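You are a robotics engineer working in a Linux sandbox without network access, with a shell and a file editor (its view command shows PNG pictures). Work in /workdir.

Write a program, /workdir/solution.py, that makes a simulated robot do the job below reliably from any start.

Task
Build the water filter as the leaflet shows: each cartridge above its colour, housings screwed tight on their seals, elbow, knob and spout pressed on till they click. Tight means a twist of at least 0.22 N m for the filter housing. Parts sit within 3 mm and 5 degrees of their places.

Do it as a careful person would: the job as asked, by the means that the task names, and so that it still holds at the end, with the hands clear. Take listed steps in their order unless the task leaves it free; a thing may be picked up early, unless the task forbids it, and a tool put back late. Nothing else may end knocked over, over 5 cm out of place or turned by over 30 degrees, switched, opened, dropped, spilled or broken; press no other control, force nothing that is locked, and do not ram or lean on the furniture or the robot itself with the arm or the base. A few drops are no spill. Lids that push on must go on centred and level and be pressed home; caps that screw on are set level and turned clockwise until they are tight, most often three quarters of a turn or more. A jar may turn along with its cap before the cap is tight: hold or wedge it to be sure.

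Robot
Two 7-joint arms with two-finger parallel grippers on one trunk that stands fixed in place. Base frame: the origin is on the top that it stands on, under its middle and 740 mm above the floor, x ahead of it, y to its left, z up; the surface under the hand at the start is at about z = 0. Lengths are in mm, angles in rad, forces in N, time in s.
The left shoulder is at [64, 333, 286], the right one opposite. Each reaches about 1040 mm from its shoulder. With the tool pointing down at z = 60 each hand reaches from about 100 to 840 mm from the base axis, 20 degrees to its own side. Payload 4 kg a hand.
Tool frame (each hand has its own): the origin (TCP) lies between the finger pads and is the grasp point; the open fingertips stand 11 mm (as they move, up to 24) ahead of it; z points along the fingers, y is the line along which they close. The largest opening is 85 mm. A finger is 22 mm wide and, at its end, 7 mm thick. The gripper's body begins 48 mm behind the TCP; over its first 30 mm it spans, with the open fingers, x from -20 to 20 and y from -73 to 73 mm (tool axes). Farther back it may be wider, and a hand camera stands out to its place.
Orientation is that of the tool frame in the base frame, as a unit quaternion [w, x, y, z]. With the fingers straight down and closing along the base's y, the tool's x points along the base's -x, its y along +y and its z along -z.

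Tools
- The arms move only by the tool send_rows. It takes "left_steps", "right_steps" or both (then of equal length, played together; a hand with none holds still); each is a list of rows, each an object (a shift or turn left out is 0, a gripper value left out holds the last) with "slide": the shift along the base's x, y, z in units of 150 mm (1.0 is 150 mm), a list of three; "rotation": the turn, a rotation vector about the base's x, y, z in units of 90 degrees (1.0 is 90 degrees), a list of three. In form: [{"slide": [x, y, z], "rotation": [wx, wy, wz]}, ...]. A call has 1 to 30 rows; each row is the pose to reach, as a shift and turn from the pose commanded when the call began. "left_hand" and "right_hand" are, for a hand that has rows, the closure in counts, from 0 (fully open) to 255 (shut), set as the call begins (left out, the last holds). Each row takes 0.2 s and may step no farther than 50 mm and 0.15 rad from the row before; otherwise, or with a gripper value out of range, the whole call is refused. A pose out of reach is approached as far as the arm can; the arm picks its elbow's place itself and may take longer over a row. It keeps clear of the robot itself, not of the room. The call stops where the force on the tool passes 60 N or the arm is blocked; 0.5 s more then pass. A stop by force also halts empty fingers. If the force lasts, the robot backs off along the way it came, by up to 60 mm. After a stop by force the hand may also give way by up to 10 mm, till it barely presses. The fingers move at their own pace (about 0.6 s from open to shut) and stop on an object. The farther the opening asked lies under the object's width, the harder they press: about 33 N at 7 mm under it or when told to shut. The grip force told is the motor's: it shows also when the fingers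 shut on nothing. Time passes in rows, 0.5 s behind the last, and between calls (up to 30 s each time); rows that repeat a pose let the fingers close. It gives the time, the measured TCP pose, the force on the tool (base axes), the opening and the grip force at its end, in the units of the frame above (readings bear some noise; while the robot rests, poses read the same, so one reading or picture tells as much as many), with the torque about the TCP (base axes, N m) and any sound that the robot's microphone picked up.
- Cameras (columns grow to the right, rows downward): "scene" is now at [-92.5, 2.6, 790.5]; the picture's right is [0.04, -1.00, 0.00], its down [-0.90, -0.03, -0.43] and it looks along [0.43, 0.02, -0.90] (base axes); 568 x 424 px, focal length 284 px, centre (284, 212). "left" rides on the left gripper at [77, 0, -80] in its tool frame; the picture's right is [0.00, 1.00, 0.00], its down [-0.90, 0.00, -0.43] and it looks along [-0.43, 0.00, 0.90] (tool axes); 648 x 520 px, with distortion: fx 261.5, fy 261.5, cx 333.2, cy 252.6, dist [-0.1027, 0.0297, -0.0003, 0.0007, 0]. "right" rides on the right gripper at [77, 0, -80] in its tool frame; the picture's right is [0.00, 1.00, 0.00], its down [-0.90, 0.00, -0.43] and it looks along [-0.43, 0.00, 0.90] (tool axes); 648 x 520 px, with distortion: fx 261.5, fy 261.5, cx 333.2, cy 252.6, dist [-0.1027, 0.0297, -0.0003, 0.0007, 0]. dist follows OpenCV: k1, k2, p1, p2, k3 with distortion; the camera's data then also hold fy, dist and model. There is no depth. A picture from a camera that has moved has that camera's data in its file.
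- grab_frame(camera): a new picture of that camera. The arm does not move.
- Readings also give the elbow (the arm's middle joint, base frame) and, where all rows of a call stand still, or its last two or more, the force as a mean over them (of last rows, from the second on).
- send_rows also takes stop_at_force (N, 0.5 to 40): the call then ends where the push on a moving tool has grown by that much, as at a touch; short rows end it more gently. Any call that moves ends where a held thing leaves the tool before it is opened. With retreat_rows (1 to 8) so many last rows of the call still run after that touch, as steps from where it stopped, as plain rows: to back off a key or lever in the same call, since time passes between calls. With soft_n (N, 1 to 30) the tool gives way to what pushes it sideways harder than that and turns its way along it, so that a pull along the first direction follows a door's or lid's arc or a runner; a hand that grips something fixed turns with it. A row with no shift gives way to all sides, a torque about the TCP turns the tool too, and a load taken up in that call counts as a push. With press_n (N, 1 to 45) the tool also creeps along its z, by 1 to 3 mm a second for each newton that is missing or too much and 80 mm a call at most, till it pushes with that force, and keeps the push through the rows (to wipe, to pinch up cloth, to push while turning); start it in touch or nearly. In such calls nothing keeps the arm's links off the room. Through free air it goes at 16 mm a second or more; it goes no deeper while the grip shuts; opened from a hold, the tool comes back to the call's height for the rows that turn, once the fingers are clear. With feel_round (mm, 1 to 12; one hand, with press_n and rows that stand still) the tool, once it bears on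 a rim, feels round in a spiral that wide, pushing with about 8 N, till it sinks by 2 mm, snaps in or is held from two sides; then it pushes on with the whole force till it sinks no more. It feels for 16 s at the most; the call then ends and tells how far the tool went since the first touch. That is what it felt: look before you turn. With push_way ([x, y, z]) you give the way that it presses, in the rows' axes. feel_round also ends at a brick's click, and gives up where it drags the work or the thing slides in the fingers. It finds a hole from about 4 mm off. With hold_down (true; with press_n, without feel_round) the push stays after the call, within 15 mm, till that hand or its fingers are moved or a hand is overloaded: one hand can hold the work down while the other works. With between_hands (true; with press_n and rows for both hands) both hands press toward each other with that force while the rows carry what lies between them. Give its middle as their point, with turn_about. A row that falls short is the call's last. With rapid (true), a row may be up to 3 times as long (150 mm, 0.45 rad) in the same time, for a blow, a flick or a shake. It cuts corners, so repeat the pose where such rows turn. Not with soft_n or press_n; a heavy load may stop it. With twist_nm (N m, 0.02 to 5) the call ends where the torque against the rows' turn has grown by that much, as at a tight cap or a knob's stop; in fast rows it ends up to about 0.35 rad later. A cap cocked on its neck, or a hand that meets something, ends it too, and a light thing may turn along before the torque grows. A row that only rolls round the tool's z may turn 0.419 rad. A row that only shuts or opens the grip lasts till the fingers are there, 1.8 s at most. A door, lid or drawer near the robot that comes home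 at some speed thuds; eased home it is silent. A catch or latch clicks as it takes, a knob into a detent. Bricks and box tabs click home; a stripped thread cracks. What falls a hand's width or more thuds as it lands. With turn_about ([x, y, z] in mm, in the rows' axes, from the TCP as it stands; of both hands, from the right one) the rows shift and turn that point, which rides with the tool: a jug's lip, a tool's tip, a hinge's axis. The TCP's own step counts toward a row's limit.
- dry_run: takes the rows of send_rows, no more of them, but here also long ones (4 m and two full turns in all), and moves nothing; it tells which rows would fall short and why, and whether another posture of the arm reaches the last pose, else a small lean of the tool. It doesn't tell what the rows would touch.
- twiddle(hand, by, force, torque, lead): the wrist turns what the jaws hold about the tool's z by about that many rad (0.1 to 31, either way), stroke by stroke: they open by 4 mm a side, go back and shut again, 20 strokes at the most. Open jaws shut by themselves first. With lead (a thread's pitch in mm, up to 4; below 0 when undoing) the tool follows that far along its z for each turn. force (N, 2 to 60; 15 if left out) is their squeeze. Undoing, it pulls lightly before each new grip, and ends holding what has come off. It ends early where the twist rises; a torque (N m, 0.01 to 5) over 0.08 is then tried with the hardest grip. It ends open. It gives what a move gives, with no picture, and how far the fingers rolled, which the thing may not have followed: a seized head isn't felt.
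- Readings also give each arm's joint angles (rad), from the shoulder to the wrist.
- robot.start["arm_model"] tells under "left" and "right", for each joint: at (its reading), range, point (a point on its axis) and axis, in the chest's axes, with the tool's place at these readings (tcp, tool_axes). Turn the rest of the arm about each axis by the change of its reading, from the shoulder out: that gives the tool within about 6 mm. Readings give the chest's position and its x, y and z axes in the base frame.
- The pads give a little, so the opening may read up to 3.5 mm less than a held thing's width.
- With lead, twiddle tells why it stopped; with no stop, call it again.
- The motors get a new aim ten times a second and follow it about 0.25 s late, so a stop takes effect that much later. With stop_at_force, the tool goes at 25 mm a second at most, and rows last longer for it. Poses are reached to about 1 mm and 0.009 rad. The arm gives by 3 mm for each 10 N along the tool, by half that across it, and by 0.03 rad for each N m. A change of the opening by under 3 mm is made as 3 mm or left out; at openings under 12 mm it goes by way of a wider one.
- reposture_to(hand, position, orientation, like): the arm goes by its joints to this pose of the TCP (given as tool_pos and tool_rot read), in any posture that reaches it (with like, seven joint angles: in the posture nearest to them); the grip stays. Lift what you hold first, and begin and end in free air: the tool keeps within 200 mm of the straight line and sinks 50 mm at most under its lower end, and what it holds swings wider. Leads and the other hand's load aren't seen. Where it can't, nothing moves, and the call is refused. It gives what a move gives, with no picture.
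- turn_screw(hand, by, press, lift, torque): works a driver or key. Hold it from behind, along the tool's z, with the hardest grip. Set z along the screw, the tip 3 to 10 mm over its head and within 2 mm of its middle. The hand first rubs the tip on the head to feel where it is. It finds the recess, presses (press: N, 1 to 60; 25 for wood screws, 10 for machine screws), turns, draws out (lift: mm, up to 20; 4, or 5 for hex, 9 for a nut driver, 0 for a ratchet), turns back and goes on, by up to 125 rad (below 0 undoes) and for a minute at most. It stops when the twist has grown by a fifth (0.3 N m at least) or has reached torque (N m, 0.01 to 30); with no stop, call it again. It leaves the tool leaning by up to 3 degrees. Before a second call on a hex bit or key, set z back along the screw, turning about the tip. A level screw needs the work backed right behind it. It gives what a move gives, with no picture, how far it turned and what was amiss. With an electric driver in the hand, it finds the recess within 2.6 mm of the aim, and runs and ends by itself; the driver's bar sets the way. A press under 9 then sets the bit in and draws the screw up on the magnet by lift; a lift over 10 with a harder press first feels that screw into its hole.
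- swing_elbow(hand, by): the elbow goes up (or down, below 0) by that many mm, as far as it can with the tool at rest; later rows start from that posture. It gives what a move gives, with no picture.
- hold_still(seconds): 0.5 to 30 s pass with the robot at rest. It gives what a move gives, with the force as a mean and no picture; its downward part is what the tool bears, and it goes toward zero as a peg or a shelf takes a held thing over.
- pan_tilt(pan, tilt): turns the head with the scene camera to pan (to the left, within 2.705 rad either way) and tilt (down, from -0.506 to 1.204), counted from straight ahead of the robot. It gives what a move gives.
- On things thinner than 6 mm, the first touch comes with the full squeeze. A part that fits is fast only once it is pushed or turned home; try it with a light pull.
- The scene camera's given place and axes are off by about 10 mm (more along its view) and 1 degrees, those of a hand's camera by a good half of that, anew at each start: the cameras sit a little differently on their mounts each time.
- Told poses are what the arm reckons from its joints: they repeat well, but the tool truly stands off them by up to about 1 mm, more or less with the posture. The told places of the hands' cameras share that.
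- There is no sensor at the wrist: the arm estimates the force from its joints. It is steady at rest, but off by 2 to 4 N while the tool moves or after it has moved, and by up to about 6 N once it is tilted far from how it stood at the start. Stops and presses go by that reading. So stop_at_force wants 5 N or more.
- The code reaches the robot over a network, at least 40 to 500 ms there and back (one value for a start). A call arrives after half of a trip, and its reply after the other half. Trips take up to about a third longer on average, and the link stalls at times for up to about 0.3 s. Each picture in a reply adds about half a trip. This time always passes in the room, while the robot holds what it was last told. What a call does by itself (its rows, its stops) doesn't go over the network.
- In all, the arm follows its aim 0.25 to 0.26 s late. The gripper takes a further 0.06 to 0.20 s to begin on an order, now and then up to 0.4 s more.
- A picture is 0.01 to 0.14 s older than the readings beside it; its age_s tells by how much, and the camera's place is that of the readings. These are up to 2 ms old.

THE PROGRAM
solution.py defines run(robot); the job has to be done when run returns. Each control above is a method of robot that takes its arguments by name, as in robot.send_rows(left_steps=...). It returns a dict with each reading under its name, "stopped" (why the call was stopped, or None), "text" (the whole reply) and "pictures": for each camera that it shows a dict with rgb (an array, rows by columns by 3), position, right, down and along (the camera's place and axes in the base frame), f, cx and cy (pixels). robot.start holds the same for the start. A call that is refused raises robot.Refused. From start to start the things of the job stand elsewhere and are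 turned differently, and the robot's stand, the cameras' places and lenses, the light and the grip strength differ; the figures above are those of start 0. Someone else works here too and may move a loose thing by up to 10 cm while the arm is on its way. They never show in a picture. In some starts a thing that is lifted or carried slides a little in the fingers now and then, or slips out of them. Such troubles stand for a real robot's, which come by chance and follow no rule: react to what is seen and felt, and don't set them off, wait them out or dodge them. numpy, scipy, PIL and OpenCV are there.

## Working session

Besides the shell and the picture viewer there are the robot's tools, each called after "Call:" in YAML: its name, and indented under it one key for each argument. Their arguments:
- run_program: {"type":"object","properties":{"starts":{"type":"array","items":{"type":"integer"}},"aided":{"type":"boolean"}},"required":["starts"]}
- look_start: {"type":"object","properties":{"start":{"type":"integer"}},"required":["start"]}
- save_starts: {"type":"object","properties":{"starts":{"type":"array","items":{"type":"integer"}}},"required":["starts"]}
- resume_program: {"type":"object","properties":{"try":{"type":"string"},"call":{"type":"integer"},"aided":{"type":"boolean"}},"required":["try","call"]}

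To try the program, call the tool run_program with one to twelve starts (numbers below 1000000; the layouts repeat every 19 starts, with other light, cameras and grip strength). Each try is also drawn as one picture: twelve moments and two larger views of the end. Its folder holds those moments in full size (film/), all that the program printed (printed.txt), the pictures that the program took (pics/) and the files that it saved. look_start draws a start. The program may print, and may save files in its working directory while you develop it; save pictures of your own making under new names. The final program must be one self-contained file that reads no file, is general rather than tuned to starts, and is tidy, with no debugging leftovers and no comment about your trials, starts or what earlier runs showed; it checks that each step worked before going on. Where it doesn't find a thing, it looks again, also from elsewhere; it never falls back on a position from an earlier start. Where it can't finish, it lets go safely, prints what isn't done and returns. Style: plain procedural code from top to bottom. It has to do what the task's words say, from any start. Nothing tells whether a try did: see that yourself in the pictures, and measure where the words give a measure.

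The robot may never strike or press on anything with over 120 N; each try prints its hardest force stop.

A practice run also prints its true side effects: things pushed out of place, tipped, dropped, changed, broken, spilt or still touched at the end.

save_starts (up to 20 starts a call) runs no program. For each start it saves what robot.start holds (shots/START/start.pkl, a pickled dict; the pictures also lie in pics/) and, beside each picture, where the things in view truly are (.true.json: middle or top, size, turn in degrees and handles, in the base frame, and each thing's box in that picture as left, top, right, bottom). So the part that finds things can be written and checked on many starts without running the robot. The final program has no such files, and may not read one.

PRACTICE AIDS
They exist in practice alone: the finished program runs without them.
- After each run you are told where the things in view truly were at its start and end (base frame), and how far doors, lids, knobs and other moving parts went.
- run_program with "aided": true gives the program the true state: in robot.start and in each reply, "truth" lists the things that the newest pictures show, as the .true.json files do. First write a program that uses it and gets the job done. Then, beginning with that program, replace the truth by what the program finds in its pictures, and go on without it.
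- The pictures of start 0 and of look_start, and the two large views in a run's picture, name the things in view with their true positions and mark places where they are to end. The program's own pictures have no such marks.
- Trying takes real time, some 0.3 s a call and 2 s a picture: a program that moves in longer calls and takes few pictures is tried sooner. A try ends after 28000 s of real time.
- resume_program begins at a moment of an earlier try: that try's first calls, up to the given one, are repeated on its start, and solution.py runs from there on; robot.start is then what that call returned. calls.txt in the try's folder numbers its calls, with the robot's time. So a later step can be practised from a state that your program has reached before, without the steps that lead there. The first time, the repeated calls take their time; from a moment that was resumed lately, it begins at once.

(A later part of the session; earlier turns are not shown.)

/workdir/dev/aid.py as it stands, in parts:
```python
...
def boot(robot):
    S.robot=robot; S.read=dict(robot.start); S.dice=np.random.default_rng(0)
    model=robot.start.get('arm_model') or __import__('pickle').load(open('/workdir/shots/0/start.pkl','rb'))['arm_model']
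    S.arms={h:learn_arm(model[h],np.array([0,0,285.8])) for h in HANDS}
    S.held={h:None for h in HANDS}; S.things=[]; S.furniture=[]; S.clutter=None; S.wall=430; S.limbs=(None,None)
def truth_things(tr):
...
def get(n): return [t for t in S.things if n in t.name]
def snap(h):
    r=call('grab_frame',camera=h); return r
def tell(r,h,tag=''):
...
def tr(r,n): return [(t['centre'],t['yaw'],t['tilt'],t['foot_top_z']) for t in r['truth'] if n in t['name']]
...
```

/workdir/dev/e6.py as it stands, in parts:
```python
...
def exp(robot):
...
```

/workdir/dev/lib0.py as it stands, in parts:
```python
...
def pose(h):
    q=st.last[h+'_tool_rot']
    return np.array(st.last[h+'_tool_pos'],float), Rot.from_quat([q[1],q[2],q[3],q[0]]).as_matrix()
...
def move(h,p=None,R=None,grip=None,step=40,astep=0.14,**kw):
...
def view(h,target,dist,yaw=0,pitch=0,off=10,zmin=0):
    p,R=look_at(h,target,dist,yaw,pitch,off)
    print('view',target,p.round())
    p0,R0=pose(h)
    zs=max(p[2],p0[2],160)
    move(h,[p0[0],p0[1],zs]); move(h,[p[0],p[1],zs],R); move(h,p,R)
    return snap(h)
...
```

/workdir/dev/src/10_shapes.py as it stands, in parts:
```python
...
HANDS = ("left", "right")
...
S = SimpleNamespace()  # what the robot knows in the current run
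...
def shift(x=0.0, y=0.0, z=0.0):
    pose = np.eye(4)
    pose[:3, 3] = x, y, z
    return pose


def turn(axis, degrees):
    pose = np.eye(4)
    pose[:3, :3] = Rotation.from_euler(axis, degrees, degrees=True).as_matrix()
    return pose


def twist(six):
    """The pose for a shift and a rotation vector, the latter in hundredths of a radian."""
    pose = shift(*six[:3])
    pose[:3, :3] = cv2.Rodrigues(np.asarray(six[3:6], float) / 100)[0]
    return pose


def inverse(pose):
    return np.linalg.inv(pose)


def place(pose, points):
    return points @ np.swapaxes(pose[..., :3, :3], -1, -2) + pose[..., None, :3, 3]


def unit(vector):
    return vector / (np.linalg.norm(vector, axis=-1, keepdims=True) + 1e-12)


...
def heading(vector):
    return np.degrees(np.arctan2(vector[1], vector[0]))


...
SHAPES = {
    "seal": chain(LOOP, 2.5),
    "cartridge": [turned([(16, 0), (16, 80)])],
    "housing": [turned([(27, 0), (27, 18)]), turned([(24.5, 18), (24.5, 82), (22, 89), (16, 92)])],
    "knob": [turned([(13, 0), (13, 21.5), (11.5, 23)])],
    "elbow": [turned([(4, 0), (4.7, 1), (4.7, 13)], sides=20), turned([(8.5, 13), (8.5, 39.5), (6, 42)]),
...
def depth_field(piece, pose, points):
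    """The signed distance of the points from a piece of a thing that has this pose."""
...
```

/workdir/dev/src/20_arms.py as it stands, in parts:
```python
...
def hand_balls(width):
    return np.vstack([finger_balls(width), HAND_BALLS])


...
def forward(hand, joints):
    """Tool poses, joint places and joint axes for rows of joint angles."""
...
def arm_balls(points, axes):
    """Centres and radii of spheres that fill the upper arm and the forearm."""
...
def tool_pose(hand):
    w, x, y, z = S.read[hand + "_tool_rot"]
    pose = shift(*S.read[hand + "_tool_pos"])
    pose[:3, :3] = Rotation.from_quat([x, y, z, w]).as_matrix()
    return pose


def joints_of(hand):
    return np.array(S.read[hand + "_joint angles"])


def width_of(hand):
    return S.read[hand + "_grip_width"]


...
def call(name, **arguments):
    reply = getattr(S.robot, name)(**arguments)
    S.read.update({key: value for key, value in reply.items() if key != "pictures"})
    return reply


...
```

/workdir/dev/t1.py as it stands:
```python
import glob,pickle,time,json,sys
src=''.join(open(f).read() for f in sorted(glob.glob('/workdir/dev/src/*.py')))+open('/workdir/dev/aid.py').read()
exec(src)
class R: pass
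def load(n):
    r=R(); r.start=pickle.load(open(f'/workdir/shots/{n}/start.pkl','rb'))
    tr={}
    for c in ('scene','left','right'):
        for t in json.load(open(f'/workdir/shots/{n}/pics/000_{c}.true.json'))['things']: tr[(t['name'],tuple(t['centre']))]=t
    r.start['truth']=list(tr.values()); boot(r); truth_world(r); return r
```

View /tmp/a.png

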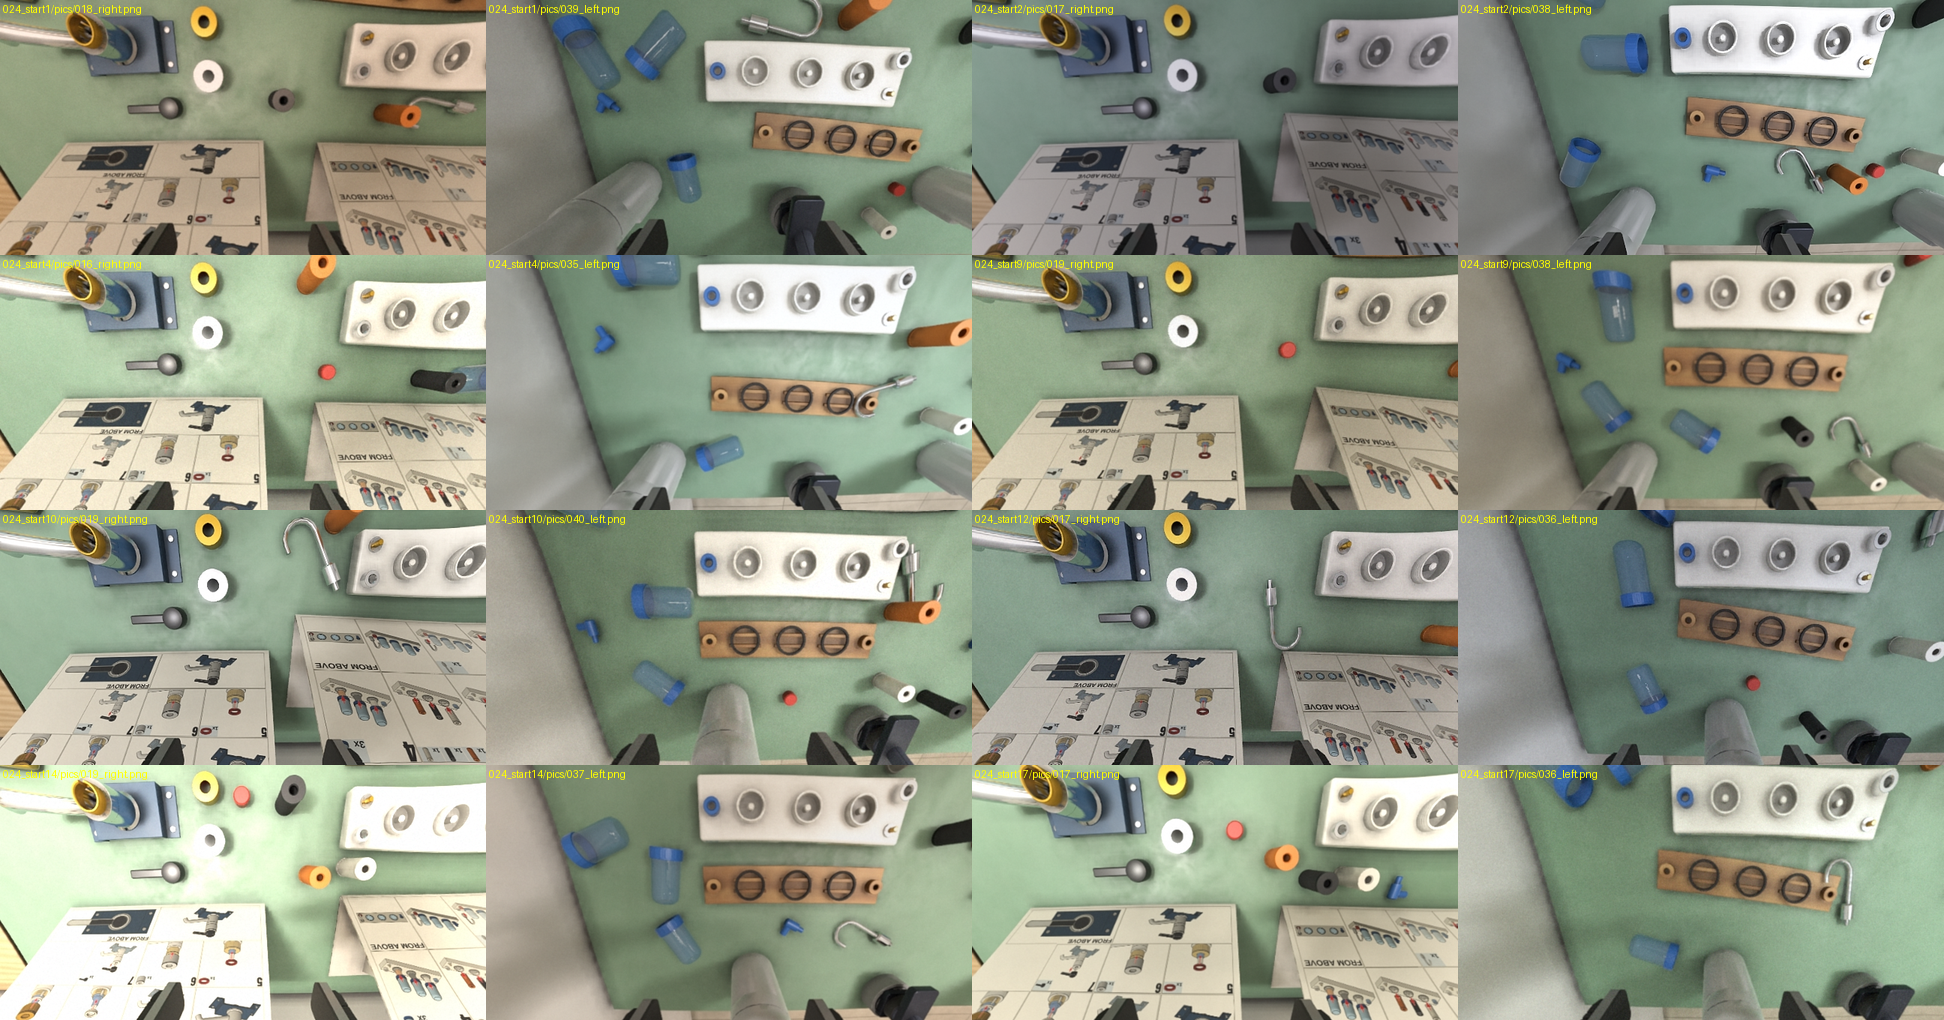

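```bash
cd /workdir; cat > dev/src/30_pictures.py <<'E'
# ---------------------------------------------------------------- pictures

MOUNT = shift(77, 0, -80) @ turn("y", -25.45) @ turn("z", 90)  # a hand camera's nominal place in the tool's frame
COARSE = 3  # pixels to a cell of the picture of the robot itself


def ramp(values, low, high):
    return np.clip((values - low) / (high - low), 0, 1)


def robot_balls():
    """Spheres that fill the whole robot as it stands now."""
    balls = []
    for hand in HANDS:
        tool, points, axes = forward(hand, joints_of(hand))
        centres, radii = arm_balls(points, axes)
        own = hand_balls(width_of(hand))
        own = own[np.linalg.norm(own[:, :3] - MOUNT[:3, 3], axis=1) > own[:, 3] + 30]
        balls += [np.c_[centres[0], radii + 8], np.c_[place(tool_pose(hand), own[:, :3]), np.maximum(own[:, 3], 2) + 1.5]]
    balls.append([(60, y, z, 52) for y in (330, -330) for z in range(35, 330, 35)])
    balls.append([(0, 0, 35, 52), (0, 0, 70, 50), (52, 0, 98, 30)] + [(-z / 6 + 15, 0, z, 34) for z in range(100, 600, 35)])
    return np.vstack(balls)


def make_view(camera, picture):
    """A picture with its camera, and its colours as they differ from the mat's."""
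    told = shift(*picture["position"])
    told[:3, :3] = Rotation.from_matrix(np.array([picture["right"], picture["down"], picture["along"]]).T).as_matrix()
    if camera in HANDS:
        told[:3, 3] = tool_pose(camera)[:3, 3] + told[:3, :3] @ MOUNT[:3, :3].T @ MOUNT[:3, 3]
    logs = np.log(cv2.GaussianBlur(picture["rgb"].astype(np.float32), (0, 0), 0.8) + 6)
    light, red, blue = logs[..., 1], logs[..., 0] - logs[..., 1], logs[..., 2] - logs[..., 1]
    green = np.where(light > 4, -np.maximum(red, blue), -1)
    mat = green > np.percentile(green, 93) - 0.06
    S.tints[camera].append([np.median(red[mat]), np.median(blue[mat])])
    tint = np.median(S.tints[camera], 0)
    colour = np.dstack([light - np.median(light[mat]), red - tint[0], blue - tint[1]]).astype(np.float32)
    return SimpleNamespace(camera=camera, told=told, colour=colour, rgb=picture["rgb"], robot=robot_balls(), shade=None,
                           focus=np.array([picture["f"], picture.get("fy", picture["f"])]),
                           centre=np.array([picture["cx"], picture["cy"]]), dist=np.array(picture.get("dist", np.zeros(5))))


def look(camera):
    return make_view(camera, S.robot.grab_frame(camera=camera)["pictures"][camera])


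def eye(view):
    """The camera's pose, corrected for how it sits on its mount."""
    return view.told @ twist(S.mounts[view.camera])


def pixels(view, local):
    """Where points given in the camera's frame lie in the picture."""
    depth = np.maximum(local[..., 2], 1e-3)
    x, y = np.clip(local[..., 0] / depth, -3, 3), np.clip(local[..., 1] / depth, -3, 3)
    k1, k2, p1, p2, k3 = (float(k) for k in view.dist)
    r = x * x + y * y
    scale = 1 + r * (k1 + r * (k2 + r * k3))
    bent = [x * scale + 2 * p1 * x * y + p2 * (r + 2 * x * x), y * scale + p1 * (r + 2 * y * y) + 2 * p2 * x * y]
    return np.stack([v * float(f) + float(c) for v, f, c in zip(bent, view.focus, view.centre)], -1)


def sample(image, spots, outside=cv2.BORDER_REPLICATE):
    flat = spots.reshape(len(spots), -1, 2).astype(np.float32)
    return cv2.remap(image, flat, None, cv2.INTER_LINEAR, borderMode=outside).reshape(spots.shape[:-1] + image.shape[2:])


def shade(view):
    """For each cell of the picture, how far the camera sees before the robot is in the way."""
    if view.shade is None:
        rows, columns = np.mgrid[:view.rgb.shape[0]:COARSE, :view.rgb.shape[1]:COARSE]
        lens = np.array([[view.focus[0], 0, view.centre[0]], [0, view.focus[1], view.centre[1]], [0, 0, 1]])
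        flat = cv2.undistortPoints(np.dstack([columns, rows]).reshape(-1, 1, 2).astype(float), lens, view.dist)[:, 0]
        rays = unit(np.c_[flat, np.ones(len(flat))]).astype(np.float32)
        reach = np.full(len(rays), 5000, np.float32)
        for centre, radius in zip(place(inverse(eye(view)), view.robot[:, :3]), view.robot[:, 3]):
            limit = centre @ centre - radius ** 2
            if limit > 0 and centre[2] > -radius:
                along = rays @ centre.astype(np.float32)
                hit = np.flatnonzero(along > np.sqrt(limit))
                reach[hit] = np.minimum(reach[hit], along[hit] - np.sqrt(np.maximum(along[hit] ** 2 - limit, 0)))
        view.shade = cv2.erode(reach.reshape(rows.shape), np.ones((3, 3)))
    return view.shade


def sight(view, points):
    """Where points lie in the picture, and whether the camera sees them past the robot."""
    local = place(inverse(eye(view)).astype(points.dtype), points)
    spots = pixels(view, local)
    reach = cv2.remap(shade(view), (spots / COARSE).reshape(len(spots), -1, 2).astype(np.float32), None, cv2.INTER_NEAREST)
    inside = ((spots > 3) & (spots < np.array(view.rgb.shape[1::-1]) - 4)).all(-1) & (local[..., 2] > 10)
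    return spots, inside & (reach.reshape(inside.shape) ** 2 > (local * local).sum(-1))


E
cat > dev/t2.py <<'E'
exec(open('/workdir/dev/t1.py').read())
SURV=['023_start0','023_start3']+[f'024_start{s}' for s in (1,2,4,9,10,12,14,17)]
def vload(run):
    """views of a logged run; S.true = things by truth"""
    L=pickle.load(open(f'/workdir/runs/{run}/log.pkl','rb')); r=R(); r.start=L[0]['out']; boot(r)
    S.tints={c:[] for c in ('scene',*HANDS)}; S.mounts={c:np.zeros(6) for c in ('scene',*HANDS)}
    V=[]; tr={}
    for l in L:
        o=l['out']
        if not o: continue
        if l['name']!='grab_frame': S.read.update({k:v for k,v in o.items() if k!='pictures'})
        for t in o.get('truth') or []:
            if not any(u['name']==t['name'] and np.linalg.norm(np.subtract(u['centre'],t['centre']))<4 for u in tr.values()): tr[len(tr)]=t
        for c,p in (o.get('pictures') or {}).items(): V.append(make_view(c,p)); V[-1].truth=o.get('truth')
    S.raw=list(tr.values()); S.true=truth_things(S.raw)
    return V
def save(f,im): cv2.imwrite(f,np.ascontiguousarray(np.clip(im,0,255).astype(np.uint8)[:,:,::-1] if im.ndim==3 else np.clip(im,0,255).astype(np.uint8)))
def tile(ims,c):
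    h=max(i.shape[0] for i in ims); w=max(i.shape[1] for i in ims); o=np.zeros((h*((len(ims)+c-1)//c),w*c,3),np.uint8)
    for k,i in enumerate(ims): o[k//c*h:k//c*h+i.shape[0],k%c*w:k%c*w+i.shape[1]]=np.clip(i if i.ndim==3 else i[...,None],0,255)
    return o
E
cat > /tmp/h.py <<'E'
exec(open('/workdir/dev/t2.py').read())
segs,M=pickle.load(open('dev/fing.pkl','rb')); print(segs.reshape(-1,6)); print(M[:2])
ims=[]
for run,n in (('023_start0',0),('024_start14',14)):
    t0=time.time(); V=vload(run); print(time.time()-t0,len(V))
    for k,h in enumerate(HANDS): m=M[2*n+k]; S.mounts[h]=np.r_[MOUNT[:3,:3].T@m[:3],MOUNT[:3,:3].T@m[3:]]
    for v in (V[4],V[5],V[6],V[13]):
        t0=time.time(); s=shade(v); print(time.time()-t0)
        m=cv2.resize(s,None,fx=3,fy=3,interpolation=0)[:v.rgb.shape[0],:v.rgb.shape[1]]<4000
        im=v.rgb.astype(float); im[m,0]+=90; ims.append(im)
save('/tmp/a.png',cv2.resize(tile(ims,4),None,fx=.7,fy=.7))
E
python3 /tmp/h.py
```

```text
[[ 10.14  42.83  11.    10.14  49.05  11.  ]
 [ -7.46  42.02  12.09   9.61  42.04  12.18]
 [-11.    42.6  -25.1  -11.    42.6    9.7 ]
 [ 10.68  49.18   8.87  10.82  49.08   2.67]
 [  6.63  56.12  -9.91   6.54  56.24 -23.03]
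 [  9.96  60.95 -31.86  10.59  65.57 -34.21]
 [ 15.44  17.44 -60.31  15.72  27.51 -48.59]
 [ 16.09  36.37 -56.76  15.51  24.92 -70.36]
 [-13.    58.86 -66.71 -12.46  61.78 -41.72]
 [  8.18   8.8  -44.74   8.15  18.28 -44.72]
 [  8.38   4.97 -45.62   6.72  11.84 -43.31]
 [ 12.34  72.36 -44.93  15.01  75.94 -60.62]]
[[ 5.39 -0.17 -2.27  0.63  1.1   0.08]
 [-5.39  6.34  2.47 -0.06  1.07  0.56]]
0.6986215114593506 19
0.03030872344970703
0.0326991081237793
0.03534078598022461
0.03537273406982422
0.7494869232177734 18
0.03197026252746582
0.03473854064941406
0.03725147247314453
0.035939693450927734
```

View /tmp/a.png

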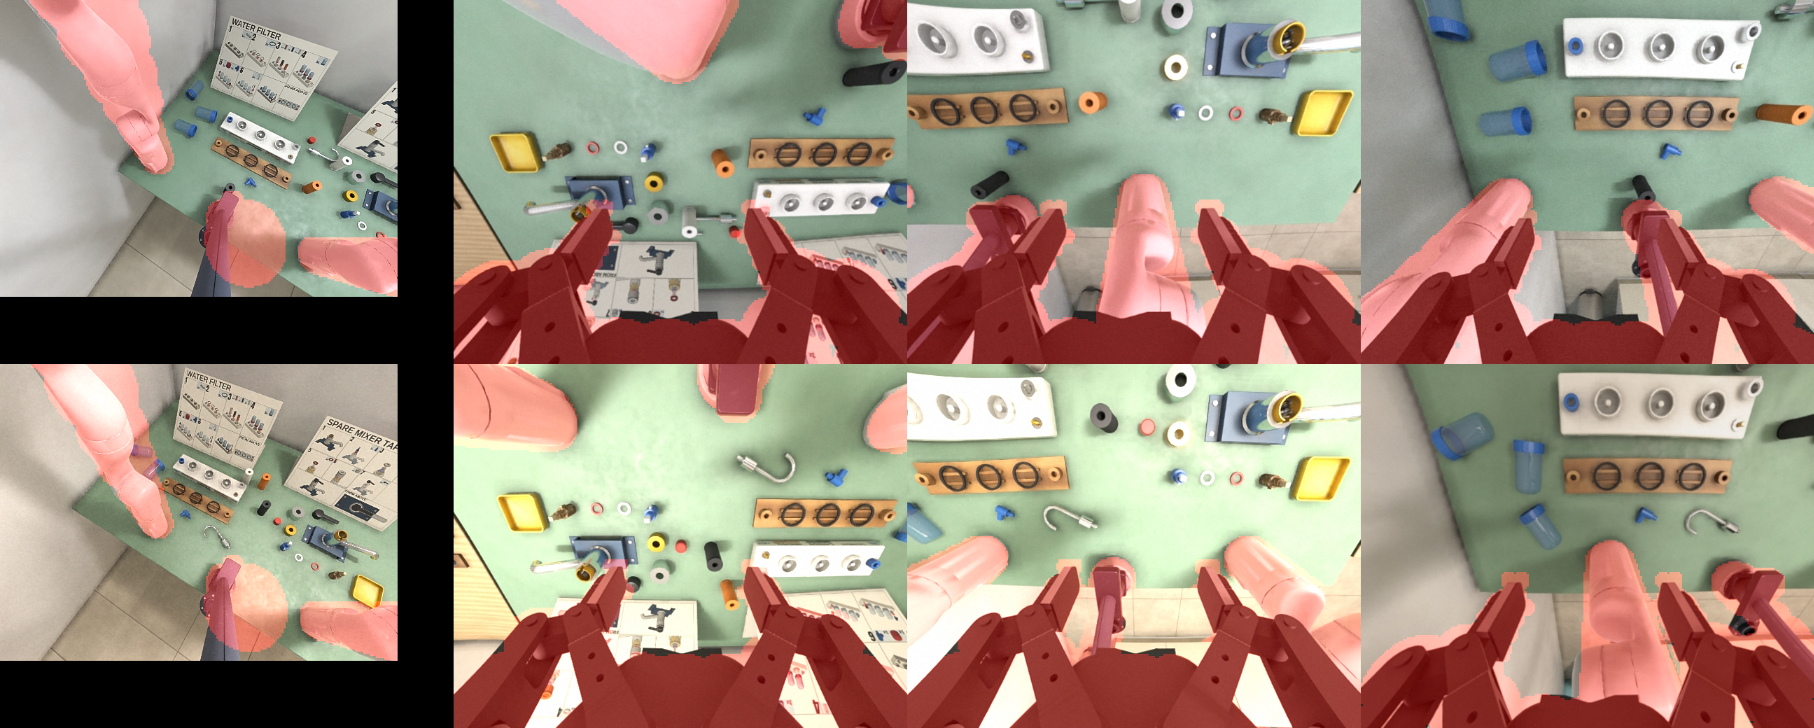

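```bash
cd /workdir; python3 - <<'E'
s=open('dev/src/30_pictures.py').read()
s=s.replace("""        own = hand_balls(width_of(hand))
""","""        own = np.vstack([hand_balls(width_of(hand)), [(0, y, -55, 13) for y in (-18, -9, 0, 9, 18)]])
""").replace("""        balls += [np.c_[centres[0], radii + 8], np.c_[place(tool_pose(hand), own[:, :3]), np.maximum(own[:, 3], 2) + 1.5]]""",
"""        balls += [np.c_[centres[0], radii + 8], [[*points[0, 1], 75]],
                  np.c_[place(tool_pose(hand), own[:, :3]), np.maximum(own[:, 3], 2) + 1]]""")
s=s.replace("[(-z / 6 + 15, 0, z, 34) for z in range(100, 600, 35)]","[(15 - z / 4, 0, z, 34) for z in range(100, 700, 35)]")
s=s.replace("""rgb=picture["rgb"], robot""","""rgb=picture["rgb"], tool=tool, robot""").replace("""    if camera in HANDS:
        told[:3, 3] = tool_pose(camera)[:3, 3] +""","""    tool = tool_pose(camera) if camera in HANDS else None
    if camera in HANDS:
        told[:3, 3] = tool[:3, 3] +""")
open('dev/src/30_pictures.py','w').write(s)
E
cat > dev/src/32_fit.py <<'E'
# ---------------------------------------------------------------- fitting shapes to edges

CONTRAST = np.array([[1 / 3, 1 / 3, 1 / 3], [1.3, -1.3, 0], [0, -1.3, 1.3]], np.float32)
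# Edges of one open finger in the tool's frame; the other finger's are their mirror images.
FINGER_EDGES = np.array([[(10.1, 42.8, 11), (10.1, 49.05, 11)], [(-7.5, 42, 12.1), (9.6, 42, 12.2)],
                         [(-11, 42.6, -25.1), (-11, 42.6, 9.7)], [(10.7, 49.2, 8.9), (10.8, 49.1, 2.7)],
                         [(6.6, 56.1, -9.9), (6.5, 56.2, -23)], [(10, 60.95, -31.9), (10.6, 65.6, -34.2)],
                         [(15.4, 17.4, -60.3), (15.7, 27.5, -48.6)], [(8.2, 8.8, -44.7), (8.2, 18.3, -44.7)],
                         [(12.3, 72.4, -44.9), (15, 75.9, -60.6)]])


def outline(view, points, spacing):
    """Points along the outline of a convex set of points, and the outline's direction at each."""
    local = place(inverse(eye(view)), points)
    points, local = points[local[:, 2] > 10], local[local[:, 2] > 10]
    if len(points) < 3:
        return np.zeros((0, 3)), np.zeros((0, 3))
    flat = local[:, :2] / local[:, 2:] * view.focus
    first = cv2.convexHull(flat.astype(np.float32), returnPoints=False)[:, 0]
    second = np.roll(first, -1)
    lengths = np.linalg.norm(flat[second] - flat[first], axis=1) + 1e-9
    ends = np.cumsum(lengths)
    count = int(np.clip(ends[-1] / spacing, 4, 400))
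    along = (np.arange(count) + 0.5) * ends[-1] / count
    k = np.searchsorted(ends, along)
    a, b, share = first[k], second[k], 1 - (ends[k] - along) / lengths[k]
    share = share * local[a, 2] / (share * local[a, 2] + (1 - share) * local[b, 2])
    return points[a] + (points[b] - points[a]) * share[:, None], unit(points[b] - points[a])


def covered(view, points, owners, kind, pose, skip):
    """Which points on a thing are hidden from the camera by its other pieces or by other things."""
    hidden = np.zeros(len(points), bool)
    origin = eye(view)[:3, 3]
    rays = unit(origin - points)
    others = [(other.kind, other.pose) for other in S.things if other is not skip and other.pose is not None]
    for number, (other, at) in enumerate([(kind, pose)] + others):
        for index, piece in enumerate(SHAPES[other]):
            middle, size = (at @ piece.pose)[:3, 3], np.linalg.norm(piece.half)
            nearest = ((middle - points) * rays).sum(1)
            test = (np.linalg.norm(points + rays * np.maximum(nearest, 0)[:, None] - middle, axis=1) < size + 1) & ~hidden
            test &= (owners != index) | (number > 0)
            if test.any():
                steps = np.maximum(nearest[test, None] + np.linspace(-size, size, 12 if size < 60 else 60), 0)
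                depth = depth_field(piece, at, points[test, None] + rays[test, None] * steps[..., None])
                hidden[test] = depth.min(1) < (1.0 if number else 0.2)
    return hidden


def search_edges(view, points, tangents, reach):
    """For points on expected edges: how far off the picture's edges lie, how strong they are, and the change
    of that distance as the points move."""
    to_camera = inverse(eye(view))
    spots, *moved = (pixels(view, place(to_camera, points + 0.01 * step)) for step in (0, tangents, *np.eye(3)))
    along = unit(moved[0] - spots)
    normals = np.c_[along[:, 1], -along[:, 0]]
    slopes = np.stack([((other - spots) * normals).sum(1) / 0.01 for other in moved[1:]], 1)
    steps = np.arange(-reach - 1.5, reach + 1.6, 0.5)
    image = view.rgb.astype(np.float32)
    profile = sum(sample(image, (spots + k * along)[:, None] + steps[:, None] * normals[:, None]) for k in (-1, 0, 1)) / 3
    rise, steps = np.linalg.norm((profile[:, 4:] - profile[:, :-4]) @ CONTRAST.T, axis=2), steps[2:-2]
    peaks = (rise[:, 1:-1] >= rise[:, :-2]) & (rise[:, 1:-1] > rise[:, 2:])
    k = np.argmax(peaks * np.sqrt(rise[:, 1:-1]) * np.exp(-0.5 * (steps[1:-1] / reach) ** 2), 1) + 1
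    a, b, c = (rise[np.arange(len(k)), k + d] for d in (-1, 0, 1))
    offsets = steps[k] + 0.25 * np.clip((a - c) / np.minimum(a - 2 * b + c, -1e-6), -2, 2)
    return SimpleNamespace(points=points, spots=spots, normals=normals, slopes=slopes, offsets=offsets,
                           weights=ramp(b, 7, 20) * peaks.any(1))


def edges_of(view, thing, pose, reach):
    """The picture's edges near those parts of a thing's outline that the camera should see, or None."""
    lines = [outline(view, place(pose, piece.points), 3) for piece in SHAPES[thing.kind]]
    points, tangents = (np.vstack(v) for v in zip(*lines))
    owners = np.repeat(np.arange(len(lines)), [len(line[0]) for line in lines])
    seen = sight(view, points)[1] if len(points) else np.zeros(0, bool)
    if seen.any():
        seen[seen] = ~covered(view, points[seen], owners[seen], thing.kind, pose, thing)
    return search_edges(view, points[seen], tangents[seen], reach) if seen.sum() > 3 else None


def motion_slopes(edges, frame):
    """The change of the edges' distances with a twist of the thing in this frame."""
    slopes, points = edges.slopes @ frame[:3, :3], place(inverse(frame), edges.points)
    return np.c_[slopes, np.cross(points, slopes) / 100]


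def robust_step(slopes, offsets, weights, now, spread, tolerance):
    """The step that best explains the offsets, with outliers played down and with the unknowns held near zero."""
    step, stiffness = np.zeros(len(now)), 1 / np.square(spread)
    for _ in range(4):
        trust = weights / (1 + ((offsets - slopes @ step) / tolerance) ** 2) ** 2
        step = np.linalg.solve(slopes.T @ (slopes * trust[:, None]) + np.diag(stiffness),
                               slopes.T @ (offsets * trust) - stiffness * now)
    return step


def middle_of(kind, pose):
    points = place(pose, np.vstack([piece.points for piece in SHAPES[kind]]))
    return (points.min(0) + points.max(0)) / 2


def fit(views, thing, pose, spread, reaches=(5, 4, 3, 2, 2), frame=None):
    """Moves a thing from this pose, as freely as the spread allows, onto its edges in the views.

    Gives the new pose and the share of its outline that lies on edges.
    """
    frame = shift(*middle_of(thing.kind, pose)) if frame is None else frame
    change, share = np.zeros(6), 0.0
    for reach in reaches:
        now = frame @ twist(change) @ inverse(frame) @ pose
        found = [edges for edges in (edges_of(view, thing, now, reach) for view in views) if edges]
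        if not found:
            break
        slopes = np.vstack([motion_slopes(edges, frame @ shift(*change[:3])) for edges in found])
        offsets, weights = (np.concatenate(v) for v in zip(*[(edges.offsets, edges.weights) for edges in found]))
        step = robust_step(slopes, offsets, weights, change, spread, 0.4 + reach / 2)
        change = change + step
        share = (weights * (np.abs(offsets - slopes @ step) < 1.2)).sum() / max(len(weights), 15)
    return frame @ twist(change) @ inverse(frame) @ pose, share


def finger_edges(view):
    """Points along the open fingers' edges as the camera's mount is told to be, and the edges' directions."""
    lines = np.vstack([FINGER_EDGES, FINGER_EDGES[:, ::-1] * [1, -1, 1]])
    shares = [(line, k) for line in lines for k in np.arange(0.7, np.linalg.norm(line[1] - line[0]), 1.4)]
    tangents = np.array([unit(line[1] - line[0]) for line, _ in shares])
    points = np.array([line[0] for line, _ in shares]) + tangents * np.array([[k] for _, k in shares])
    tool = view.told @ inverse(MOUNT)
    return place(tool, points), tangents @ tool[:3, :3].T


def find_fingers(views):
    """A first guess of how a hand's camera sits on its mount, from where its pictures show the open fingers."""
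    view = views[0]
    light = np.mean([np.clip(other.colour[..., 0], -1.5, -0.3) for other in views], 0)
    light = cv2.GaussianBlur(light.astype(np.float32), (0, 0), 2)
    points, tangents = (v[::2] for v in finger_edges(view))
    normals = search_edges(view, points, tangents, 1).normals
    steps = np.arange(-21, 21.1, 1.5)
    shifts = np.stack(np.meshgrid(steps[4:-4], steps[4:-4], steps), -1).reshape(-1, 3)
    spots = pixels(view, place(inverse(view.told), points) - shifts[:, None])
    score = ((sample(light, spots - 3 * normals) - sample(light, spots + 3 * normals)) * (spots[..., 1] < len(light) - 3)).sum(1)
    S.mounts[view.camera] = np.r_[shifts[np.argmax(score)], 0, 0, 0]


def calibrate(views, things, reaches):
    """Fits the cameras' mounts, and the places of things that stand flat on the table, to all views at once."""
    cameras = list(S.mounts)
    spread = np.r_[np.tile([8, 8, 8, 1.5, 1.5, 1.5], len(cameras)), np.tile([50, 50, 0.001, 0.001, 0.001, 30], len(things))]
    for reach in reaches:
        slopes, offsets, weights = [], [], []
        for view in views:
            found = [(len(cameras) + k, edges_of(view, thing, thing.pose, reach)) for k, thing in enumerate(things)]
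            if view.camera in HANDS:
                points, tangents = finger_edges(view)
                found.append((None, search_edges(view, points, tangents, reach)))
                found[-1][1].weights *= 0.3 * (found[-1][1].spots[:, 1] < len(view.rgb) - 5)
            for k, edges in found:
                if edges:
                    rows = np.zeros((len(edges.offsets), len(cameras) + len(things), 6))
                    rows[:, cameras.index(view.camera)] = -motion_slopes(edges, eye(view))
                    if k:
                        rows[:, k] = motion_slopes(edges, things[k - len(cameras)].pose)
                    slopes.append(rows.reshape(len(rows), -1))
                    offsets.append(edges.offsets)
                    weights.append(edges.weights)
        now = np.r_[np.ravel([S.mounts[camera] for camera in cameras]), np.zeros(6 * len(things))]
        steps = robust_step(np.vstack(slopes), np.concatenate(offsets), np.concatenate(weights), now, spread, 0.4 + reach / 2)
        steps = steps.reshape(-1, 6)
        for camera, step in zip(cameras, steps):
            S.mounts[camera] = S.mounts[camera] + step
        for thing, step in zip(things, steps[len(cameras):]):
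            thing.pose = thing.pose @ twist(step)
    for view in views:
        view.shade = None


E
cat >> dev/t2.py <<'E'
def overlay(v,things,scale=3,reach=2,crop=True,pad=20):
    im=cv2.resize(v.rgb,None,fx=scale,fy=scale,interpolation=cv2.INTER_CUBIC); al=[]
    for t in things:
        e=edges_of(v,t,t.pose,reach)
        if e:
            al.append(e.spots)
            for u,n,o,w in zip(e.spots,e.normals,e.offsets,e.weights):
                cv2.circle(im,tuple(int(round(x)) for x in (u+.5)*scale-.5),1,(255,0,0) if w>.5 and abs(o)<1.2 else (255,255,0),-1)
    if crop and al:
        al=np.vstack(al); a=np.maximum((al.min(0)-pad)*scale,0).astype(int); b=((al.max(0)+pad)*scale).astype(int); im=im[a[1]:b[1],a[0]:b[0]]
    return im
def tget(k): return [t for t in S.true if t.kind==k]
E
cat > /tmp/h.py <<'E'
exec(open('/workdir/dev/t2.py').read())
segs,M=pickle.load(open('dev/fing.pkl','rb'))
ims=[]
for run in SURV:
    n=int(run.split('start')[1]); V=vload(run); V=[v for v in V[3:] if v.camera in HANDS]; t0=time.time()
    for h in HANDS: find_fingers([v for v in V if v.camera==h])
    m0={h:S.mounts[h].copy() for h in HANDS}
    calibrate(V,[],(5,3,2,2)); m1={h:S.mounts[h].copy() for h in HANDS}
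    S.things=S.true; b,bo=tget('base')[0],tget('board')[0]; p0=b.pose.copy(); q0=bo.pose.copy()
    calibrate(V,[b,bo],(6,4,3,2,2))
    print(run,round(time.time()-t0,1),'base',(b.pose-p0)[:2,3],round(heading(b.pose[:3,0]),2),'board',(bo.pose-q0)[:2,3])
    for k,h in enumerate(HANDS):
        m=M[2*n+k]; print('  ',h,m0[h][:3],m1[h],S.mounts[h]-m1[h])
    if n in (0,14): ims+=[overlay(V[i],[b,bo]) for i in (3,8)]
save('/tmp/a.png',tile(ims,2))
E
python3 /tmp/h.py
```

```text
023_start0 5.4 base [ 1.01 -1.95] 0.55 board [0.45 0.96]
   left [ 0. 12. 18.] [-0.09 13.14 17.14  1.75 -0.49  0.17] [-0.04 -0.36  0.09 -0.48 -0.07 -0.24]
   right [-15.  15.  -3.] [-14.76  15.67  -2.24   0.18  -0.02  -0.06] [ 1.12  1.23 -1.03  1.32 -0.56  0.92]
023_start3 6.1 base [ 0.68 -1.35] -0.25 board [0.2 0.8]
   left [-1.5 13.5 21. ] [-1.4  13.81 21.15  0.26  0.39  0.69] [-0.29  0.08 -0.55 -0.29  0.09 -0.34]
   right [-15.   9.  -6.] [-14.8    9.46  -6.86   0.77  -0.83   0.08] [-0.31 -0.51  0.78 -0.17 -0.15 -0.38]
024_start1 6.0 base [-0.16 -2.8 ] -0.04 board [-3.06 -2.24]
   left [13.5 15.  21. ] [13.66 14.54 21.17 -1.15  0.46  0.74] [ 1.06  0.42 -0.73 -0.24 -0.66  0.83]
   right [-15.   12.  -10.5] [-15.1   11.61 -10.38   0.3   -0.33   0.61] [-1.53 -0.18  2.07  1.33  0.43 -0.94]
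024_start2 5.6 base [2.54 0.78] 0.34 board [1.56 1.5 ]
   left [-10.5   9.   16.5] [-11.02   9.49  17.6   -0.14   0.75  -0.58] [-0.25 -0.52  1.38  0.05  0.5   0.34]
   right [15. 15.  3.] [16.44 14.73  4.15 -1.32 -1.83  0.5 ] [ 0.84 -0.8  -0.14 -1.1  -0.64  0.23]
024_start4 5.6 base [-1.87  0.66] -0.74 board [-0.77 -3.  ]
   left [-15.   10.5   4.5] [-13.53  11.17   3.87   0.51  -1.04   1.27] [ 1.4   0.93 -0.92  0.97 -0.94  0.66]
   right [-15.  12.  -9.] [-14.74  12.08  -9.14  -0.29  -0.47  -0.42] [-0.05  1.12 -0.43  1.19  0.21  0.45]
024_start9 6.8 base [-2.14 -0.04] 1.11 board [ 0.63 -4.27]
   left [-15.   10.5  10.5] [-15.99   9.78  12.49  -1.48   1.84   0.34] [ 0.2  -0.43 -0.   -0.69 -0.32 -0.28]
   right [15.  15.  10.5] [14.4  15.57 10.85  0.72  0.31 -0.63] [-0.55 -0.91  1.78  0.06 -0.06 -0.97]
024_start10 5.6 base [ 3.83 -2.48] -0.23 board [-1.3  -2.32]
   left [-15.   13.5  -9. ] [-14.36  13.77  -8.26   0.71   0.15   1.34] [-0.01  0.98  2.08  0.63  0.72 -0.08]
   right [ 13.5  12.  -21. ] [ 14.44  11.56 -21.31  -0.02  -0.64  -0.36] [-1.7   2.45  6.38  1.84 -0.33  0.02]
024_start12 5.3 base [ 0.65 -0.37] 0.48 board [-1.2  -0.57]
   left [-1.5 13.5 21. ] [-2.04 13.8  21.45 -0.29  0.71 -0.43] [-0.63 -0.16 -0.21 -0.46  0.51 -0.23]
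   right [ 0. 15. 21.] [-0.24 14.21 21.6  -1.48  0.46 -0.24] [-0.7  -0.23 -0.24 -0.52  0.21 -0.88]
024_start14 4.9 base [-2.02 -0.47] -0.44 board [-1.98 -2.  ]
   left [ 1.5 15.  21. ] [ 1.12 15.3  22.12 -0.18  0.52 -0.12] [ 0.57 -0.29 -0.16 -0.58 -0.16  0.72]
   right [-13.5  15.    1.5] [-12.08  15.97   2.09   1.07  -0.83   0.87] [-0.94  1.38  0.16  1.76  0.63 -0.35]
024_start17 6.1 base [5.95 1.44] 0.8 board [ 1.21 -3.59]
   left [-13.5  13.5  19.5] [-13.14  13.03  20.16  -1.33  -0.01   0.53] [-1.19  0.24 -0.47 -0.27  0.95 -0.54]
   right [-12.   12.   16.5] [-13.78  13.64  17.46   0.67   1.49  -1.58] [-0.31  0.15  0.11  0.23  0.35  0.11]
```

View /tmp/a.png

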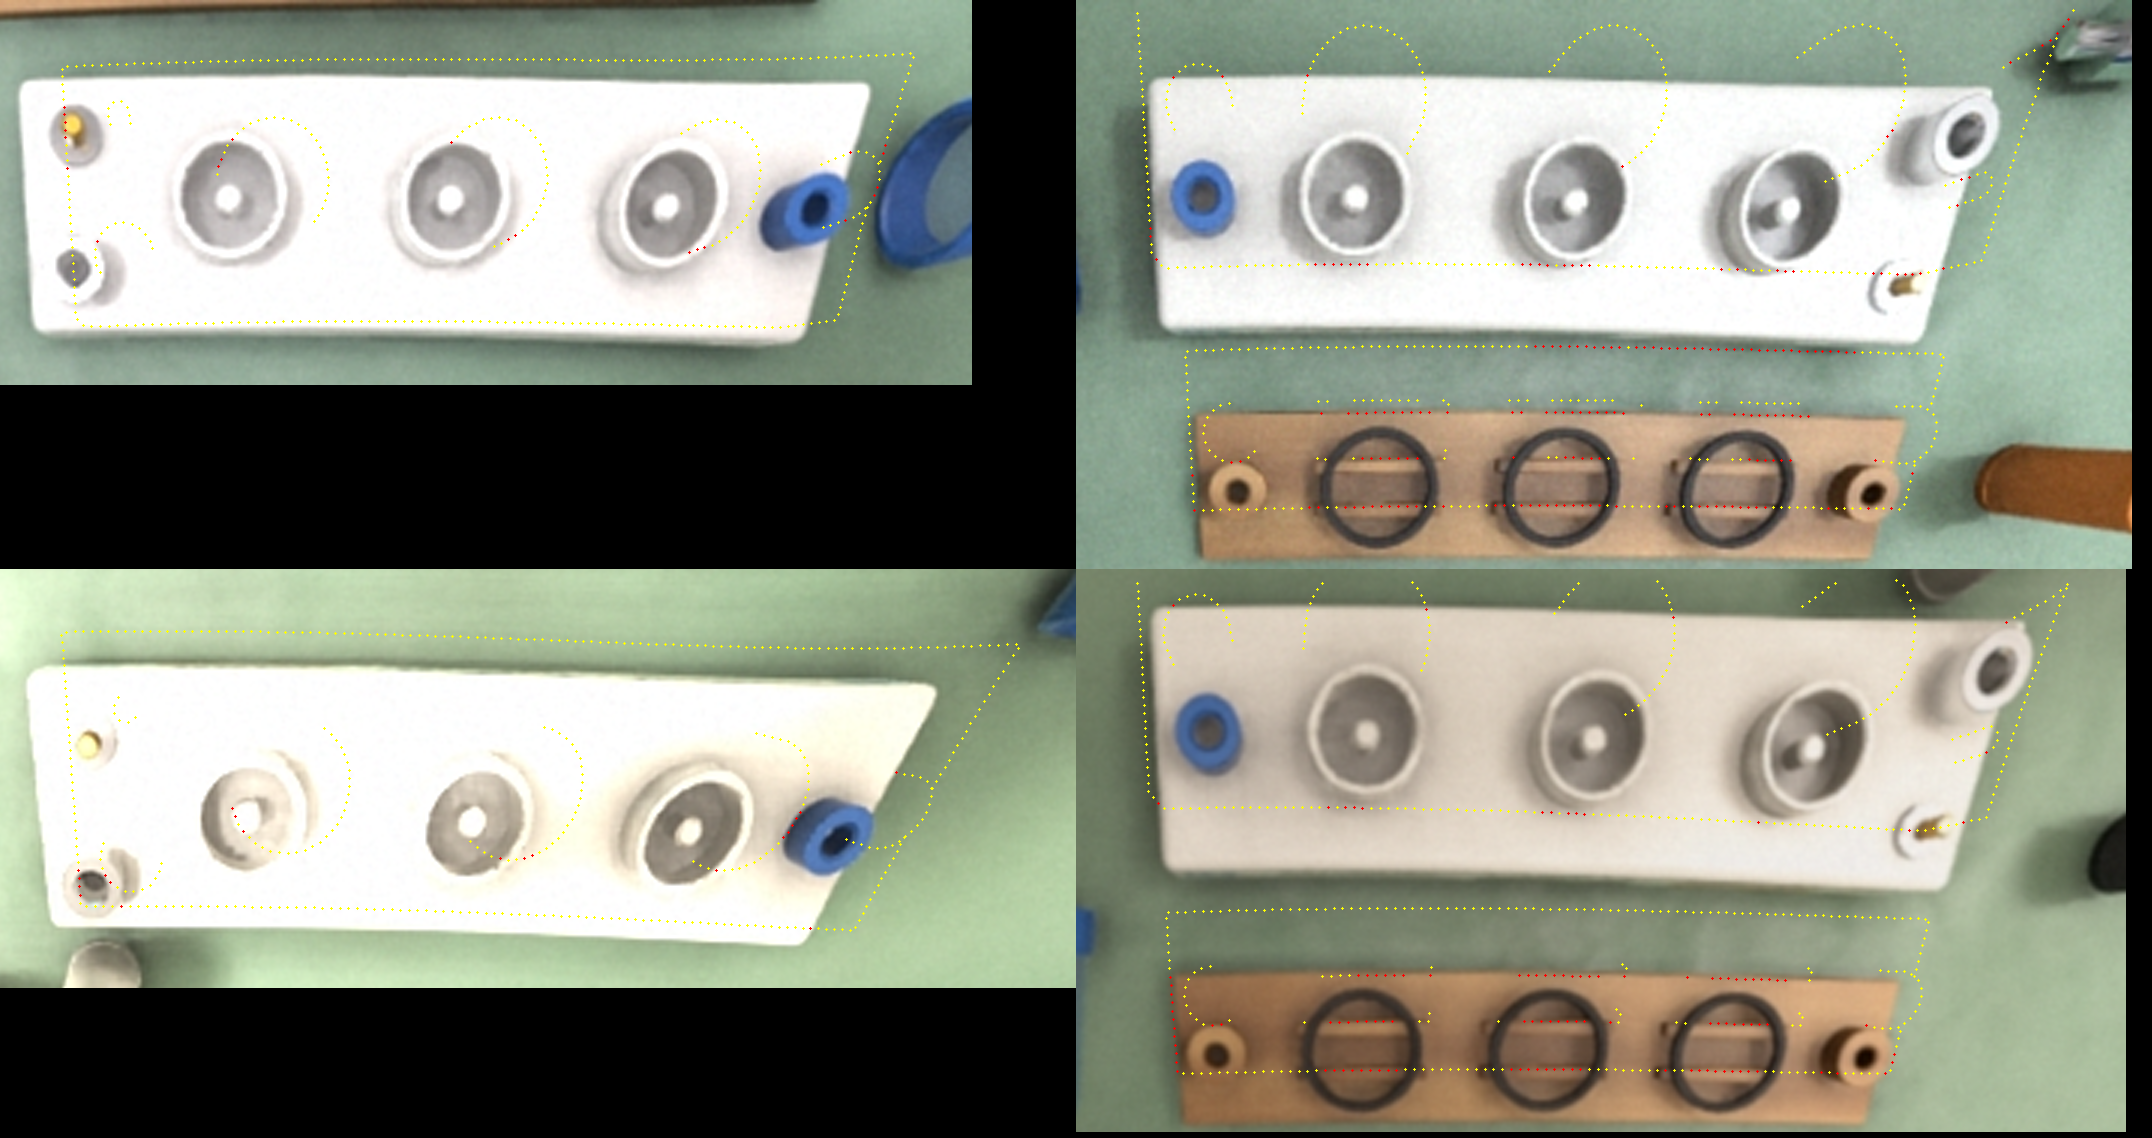

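```bash
cd /workdir; sed -i 's/score = ((sample(light, spots - 3 \* normals) - sample(light, spots + 3 \* normals))/score = ((sample(light, spots + 3 * normals) - sample(light, spots - 3 * normals))/' dev/src/32_fit.py; python3 /tmp/h.py
```

```text
023_start0 7.4 base [-1.88 -1.  ] 0.15 board [0.21 0.54]
   left [-1.5 -4.5 -4.5] [-0.14 -3.96 -4.33  1.05 -0.64 -0.19] [-0.36  0.6  -1.87  0.32  0.26 -0.32]
   right [6.  3.  4.5] [5.6  3.13 4.36 0.31 0.34 0.32] [ 0.33  1.01 -0.85  0.91 -0.22  0.07]
023_start3 5.3 base [-0.29 -0.11] -0.02 board [-0.23 -0.01]
   left [-1.5 -7.5 10.5] [-1.79 -7.23 10.49  1.22  0.5   0.29] [-0.05  1.26 -4.33 -1.2   0.07  0.05]
   right [9.  4.5 0. ] [ 8.45  3.74 -0.11 -0.53  0.67  0.04] [ 0.11  0.5  -0.28  0.58 -0.06  0.2 ]
024_start1 6.6 base [-1.26 -1.1 ] -0.02 board [-0.2   0.57]
   left [-3.  6.  9.] [-3.56  5.14  8.5  -0.05  0.35 -1.05] [ 0.46  0.64 -1.01  0.37 -0.37  0.1 ]
   right [ 4.5  1.5 -4.5] [ 4.3  -0.12 -4.53 -1.05  0.34 -0.54] [ 0.31  1.52 -2.4   0.49 -0.18  0.11]
024_start2 5.2 base [-1.69 -0.13] -0.03 board [-0.87 -0.78]
   left [ 6.  -3.   7.5] [ 6.86 -3.36  8.49 -1.34 -1.23 -0.45] [-0.28  1.18 -1.48  1.09  0.37  0.08]
   right [-1.5  1.5 -1.5] [-0.6   0.28 -1.67 -1.37 -0.16  0.5 ] [-0.2   2.14 -3.81  0.6   0.17  0.09]
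024_start4 5.3 base [-0.53 -1.38] 0.21 board [0.58 0.07]
   left [ 0.  -4.5 -1.5] [-1.24 -5.39 -0.89 -1.74  0.68  0.12] [ 0.19  0.24 -2.08  0.16 -0.03 -0.3 ]
   right [6.  0.  1.5] [ 4.87 -0.61  0.29 -0.05 -0.04 -1.13] [-1.23  0.01 -1.73  0.19  0.86  0.15]
024_start9 6.0 base [-1.09  0.29] 0.22 board [0.58 1.47]
   left [ 1.5 -3.   4.5] [ 0.9  -3.96  4.94 -1.58 -0.32 -0.31] [-0.29  0.61 -2.14  0.68  0.39 -0.31]
   right [0.  4.5 0. ] [-0.42  3.94 -0.74  0.04 -0.02  0.04] [ 0.26  1.51 -2.67  0.51 -0.14  0.14]
024_start10 4.7 base [-1.33  0.35] 0.09 board [-0.66  0.63]
   left [1.5 3.  9. ] [ 0.93  2.83  9.37 -0.89  1.09  1.05] [-0.24  1.74 -2.25  0.92  0.29  0.09]
   right [-1.5 -1.5  3. ] [-0.4  -2.08  3.06 -1.36 -1.18 -0.57] [ 0.34  3.07 -4.7   1.17 -0.2   0.23]
024_start12 5.7 base [ 1.72 -0.34] -0.26 board [-1.44  0.99]
   left [-1.5 -4.5  3. ] [-2.31 -4.43  3.12 -0.58  0.69 -0.72] [ 0.46  0.96 -0.91  0.74 -0.42  0.05]
   right [ 0.  -1.5  1.5] [-0.57 -3.61  2.02 -1.96  0.67 -0.4 ] [-0.08  0.74 -1.11  0.32  0.2   0.15]
024_start14 4.9 base [-0.46 -1.49] 0.01 board [ 0.76 -1.8 ]
   left [ 1.5 -3.   6. ] [ 1.16 -3.77  5.76 -0.63  0.52 -0.14] [ 0.15  2.21 -3.09  1.12 -0.1  -0.02]
   right [ 1.5  4.5 -9. ] [ 2.41  3.05 -9.28 -0.93 -0.5  -0.1 ] [-0.06  2.53 -4.58  0.42  0.06  0.05]
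024_start17 4.9 base [ 2.48 -0.34] -0.16 board [-1.16 -0.07]
   left [ 1.5  3.  12. ] [ 1.81  2.   10.55 -0.54 -0.06 -0.93] [ 0.55 -0.06 -0.23 -0.23 -0.33  0.27]
   right [ 4.5 -1.5 13.5] [ 4.5  -2.81 14.36 -1.67 -0.19 -0.41] [ 0.12  1.5  -2.38  0.57  0.06  0.23]
```

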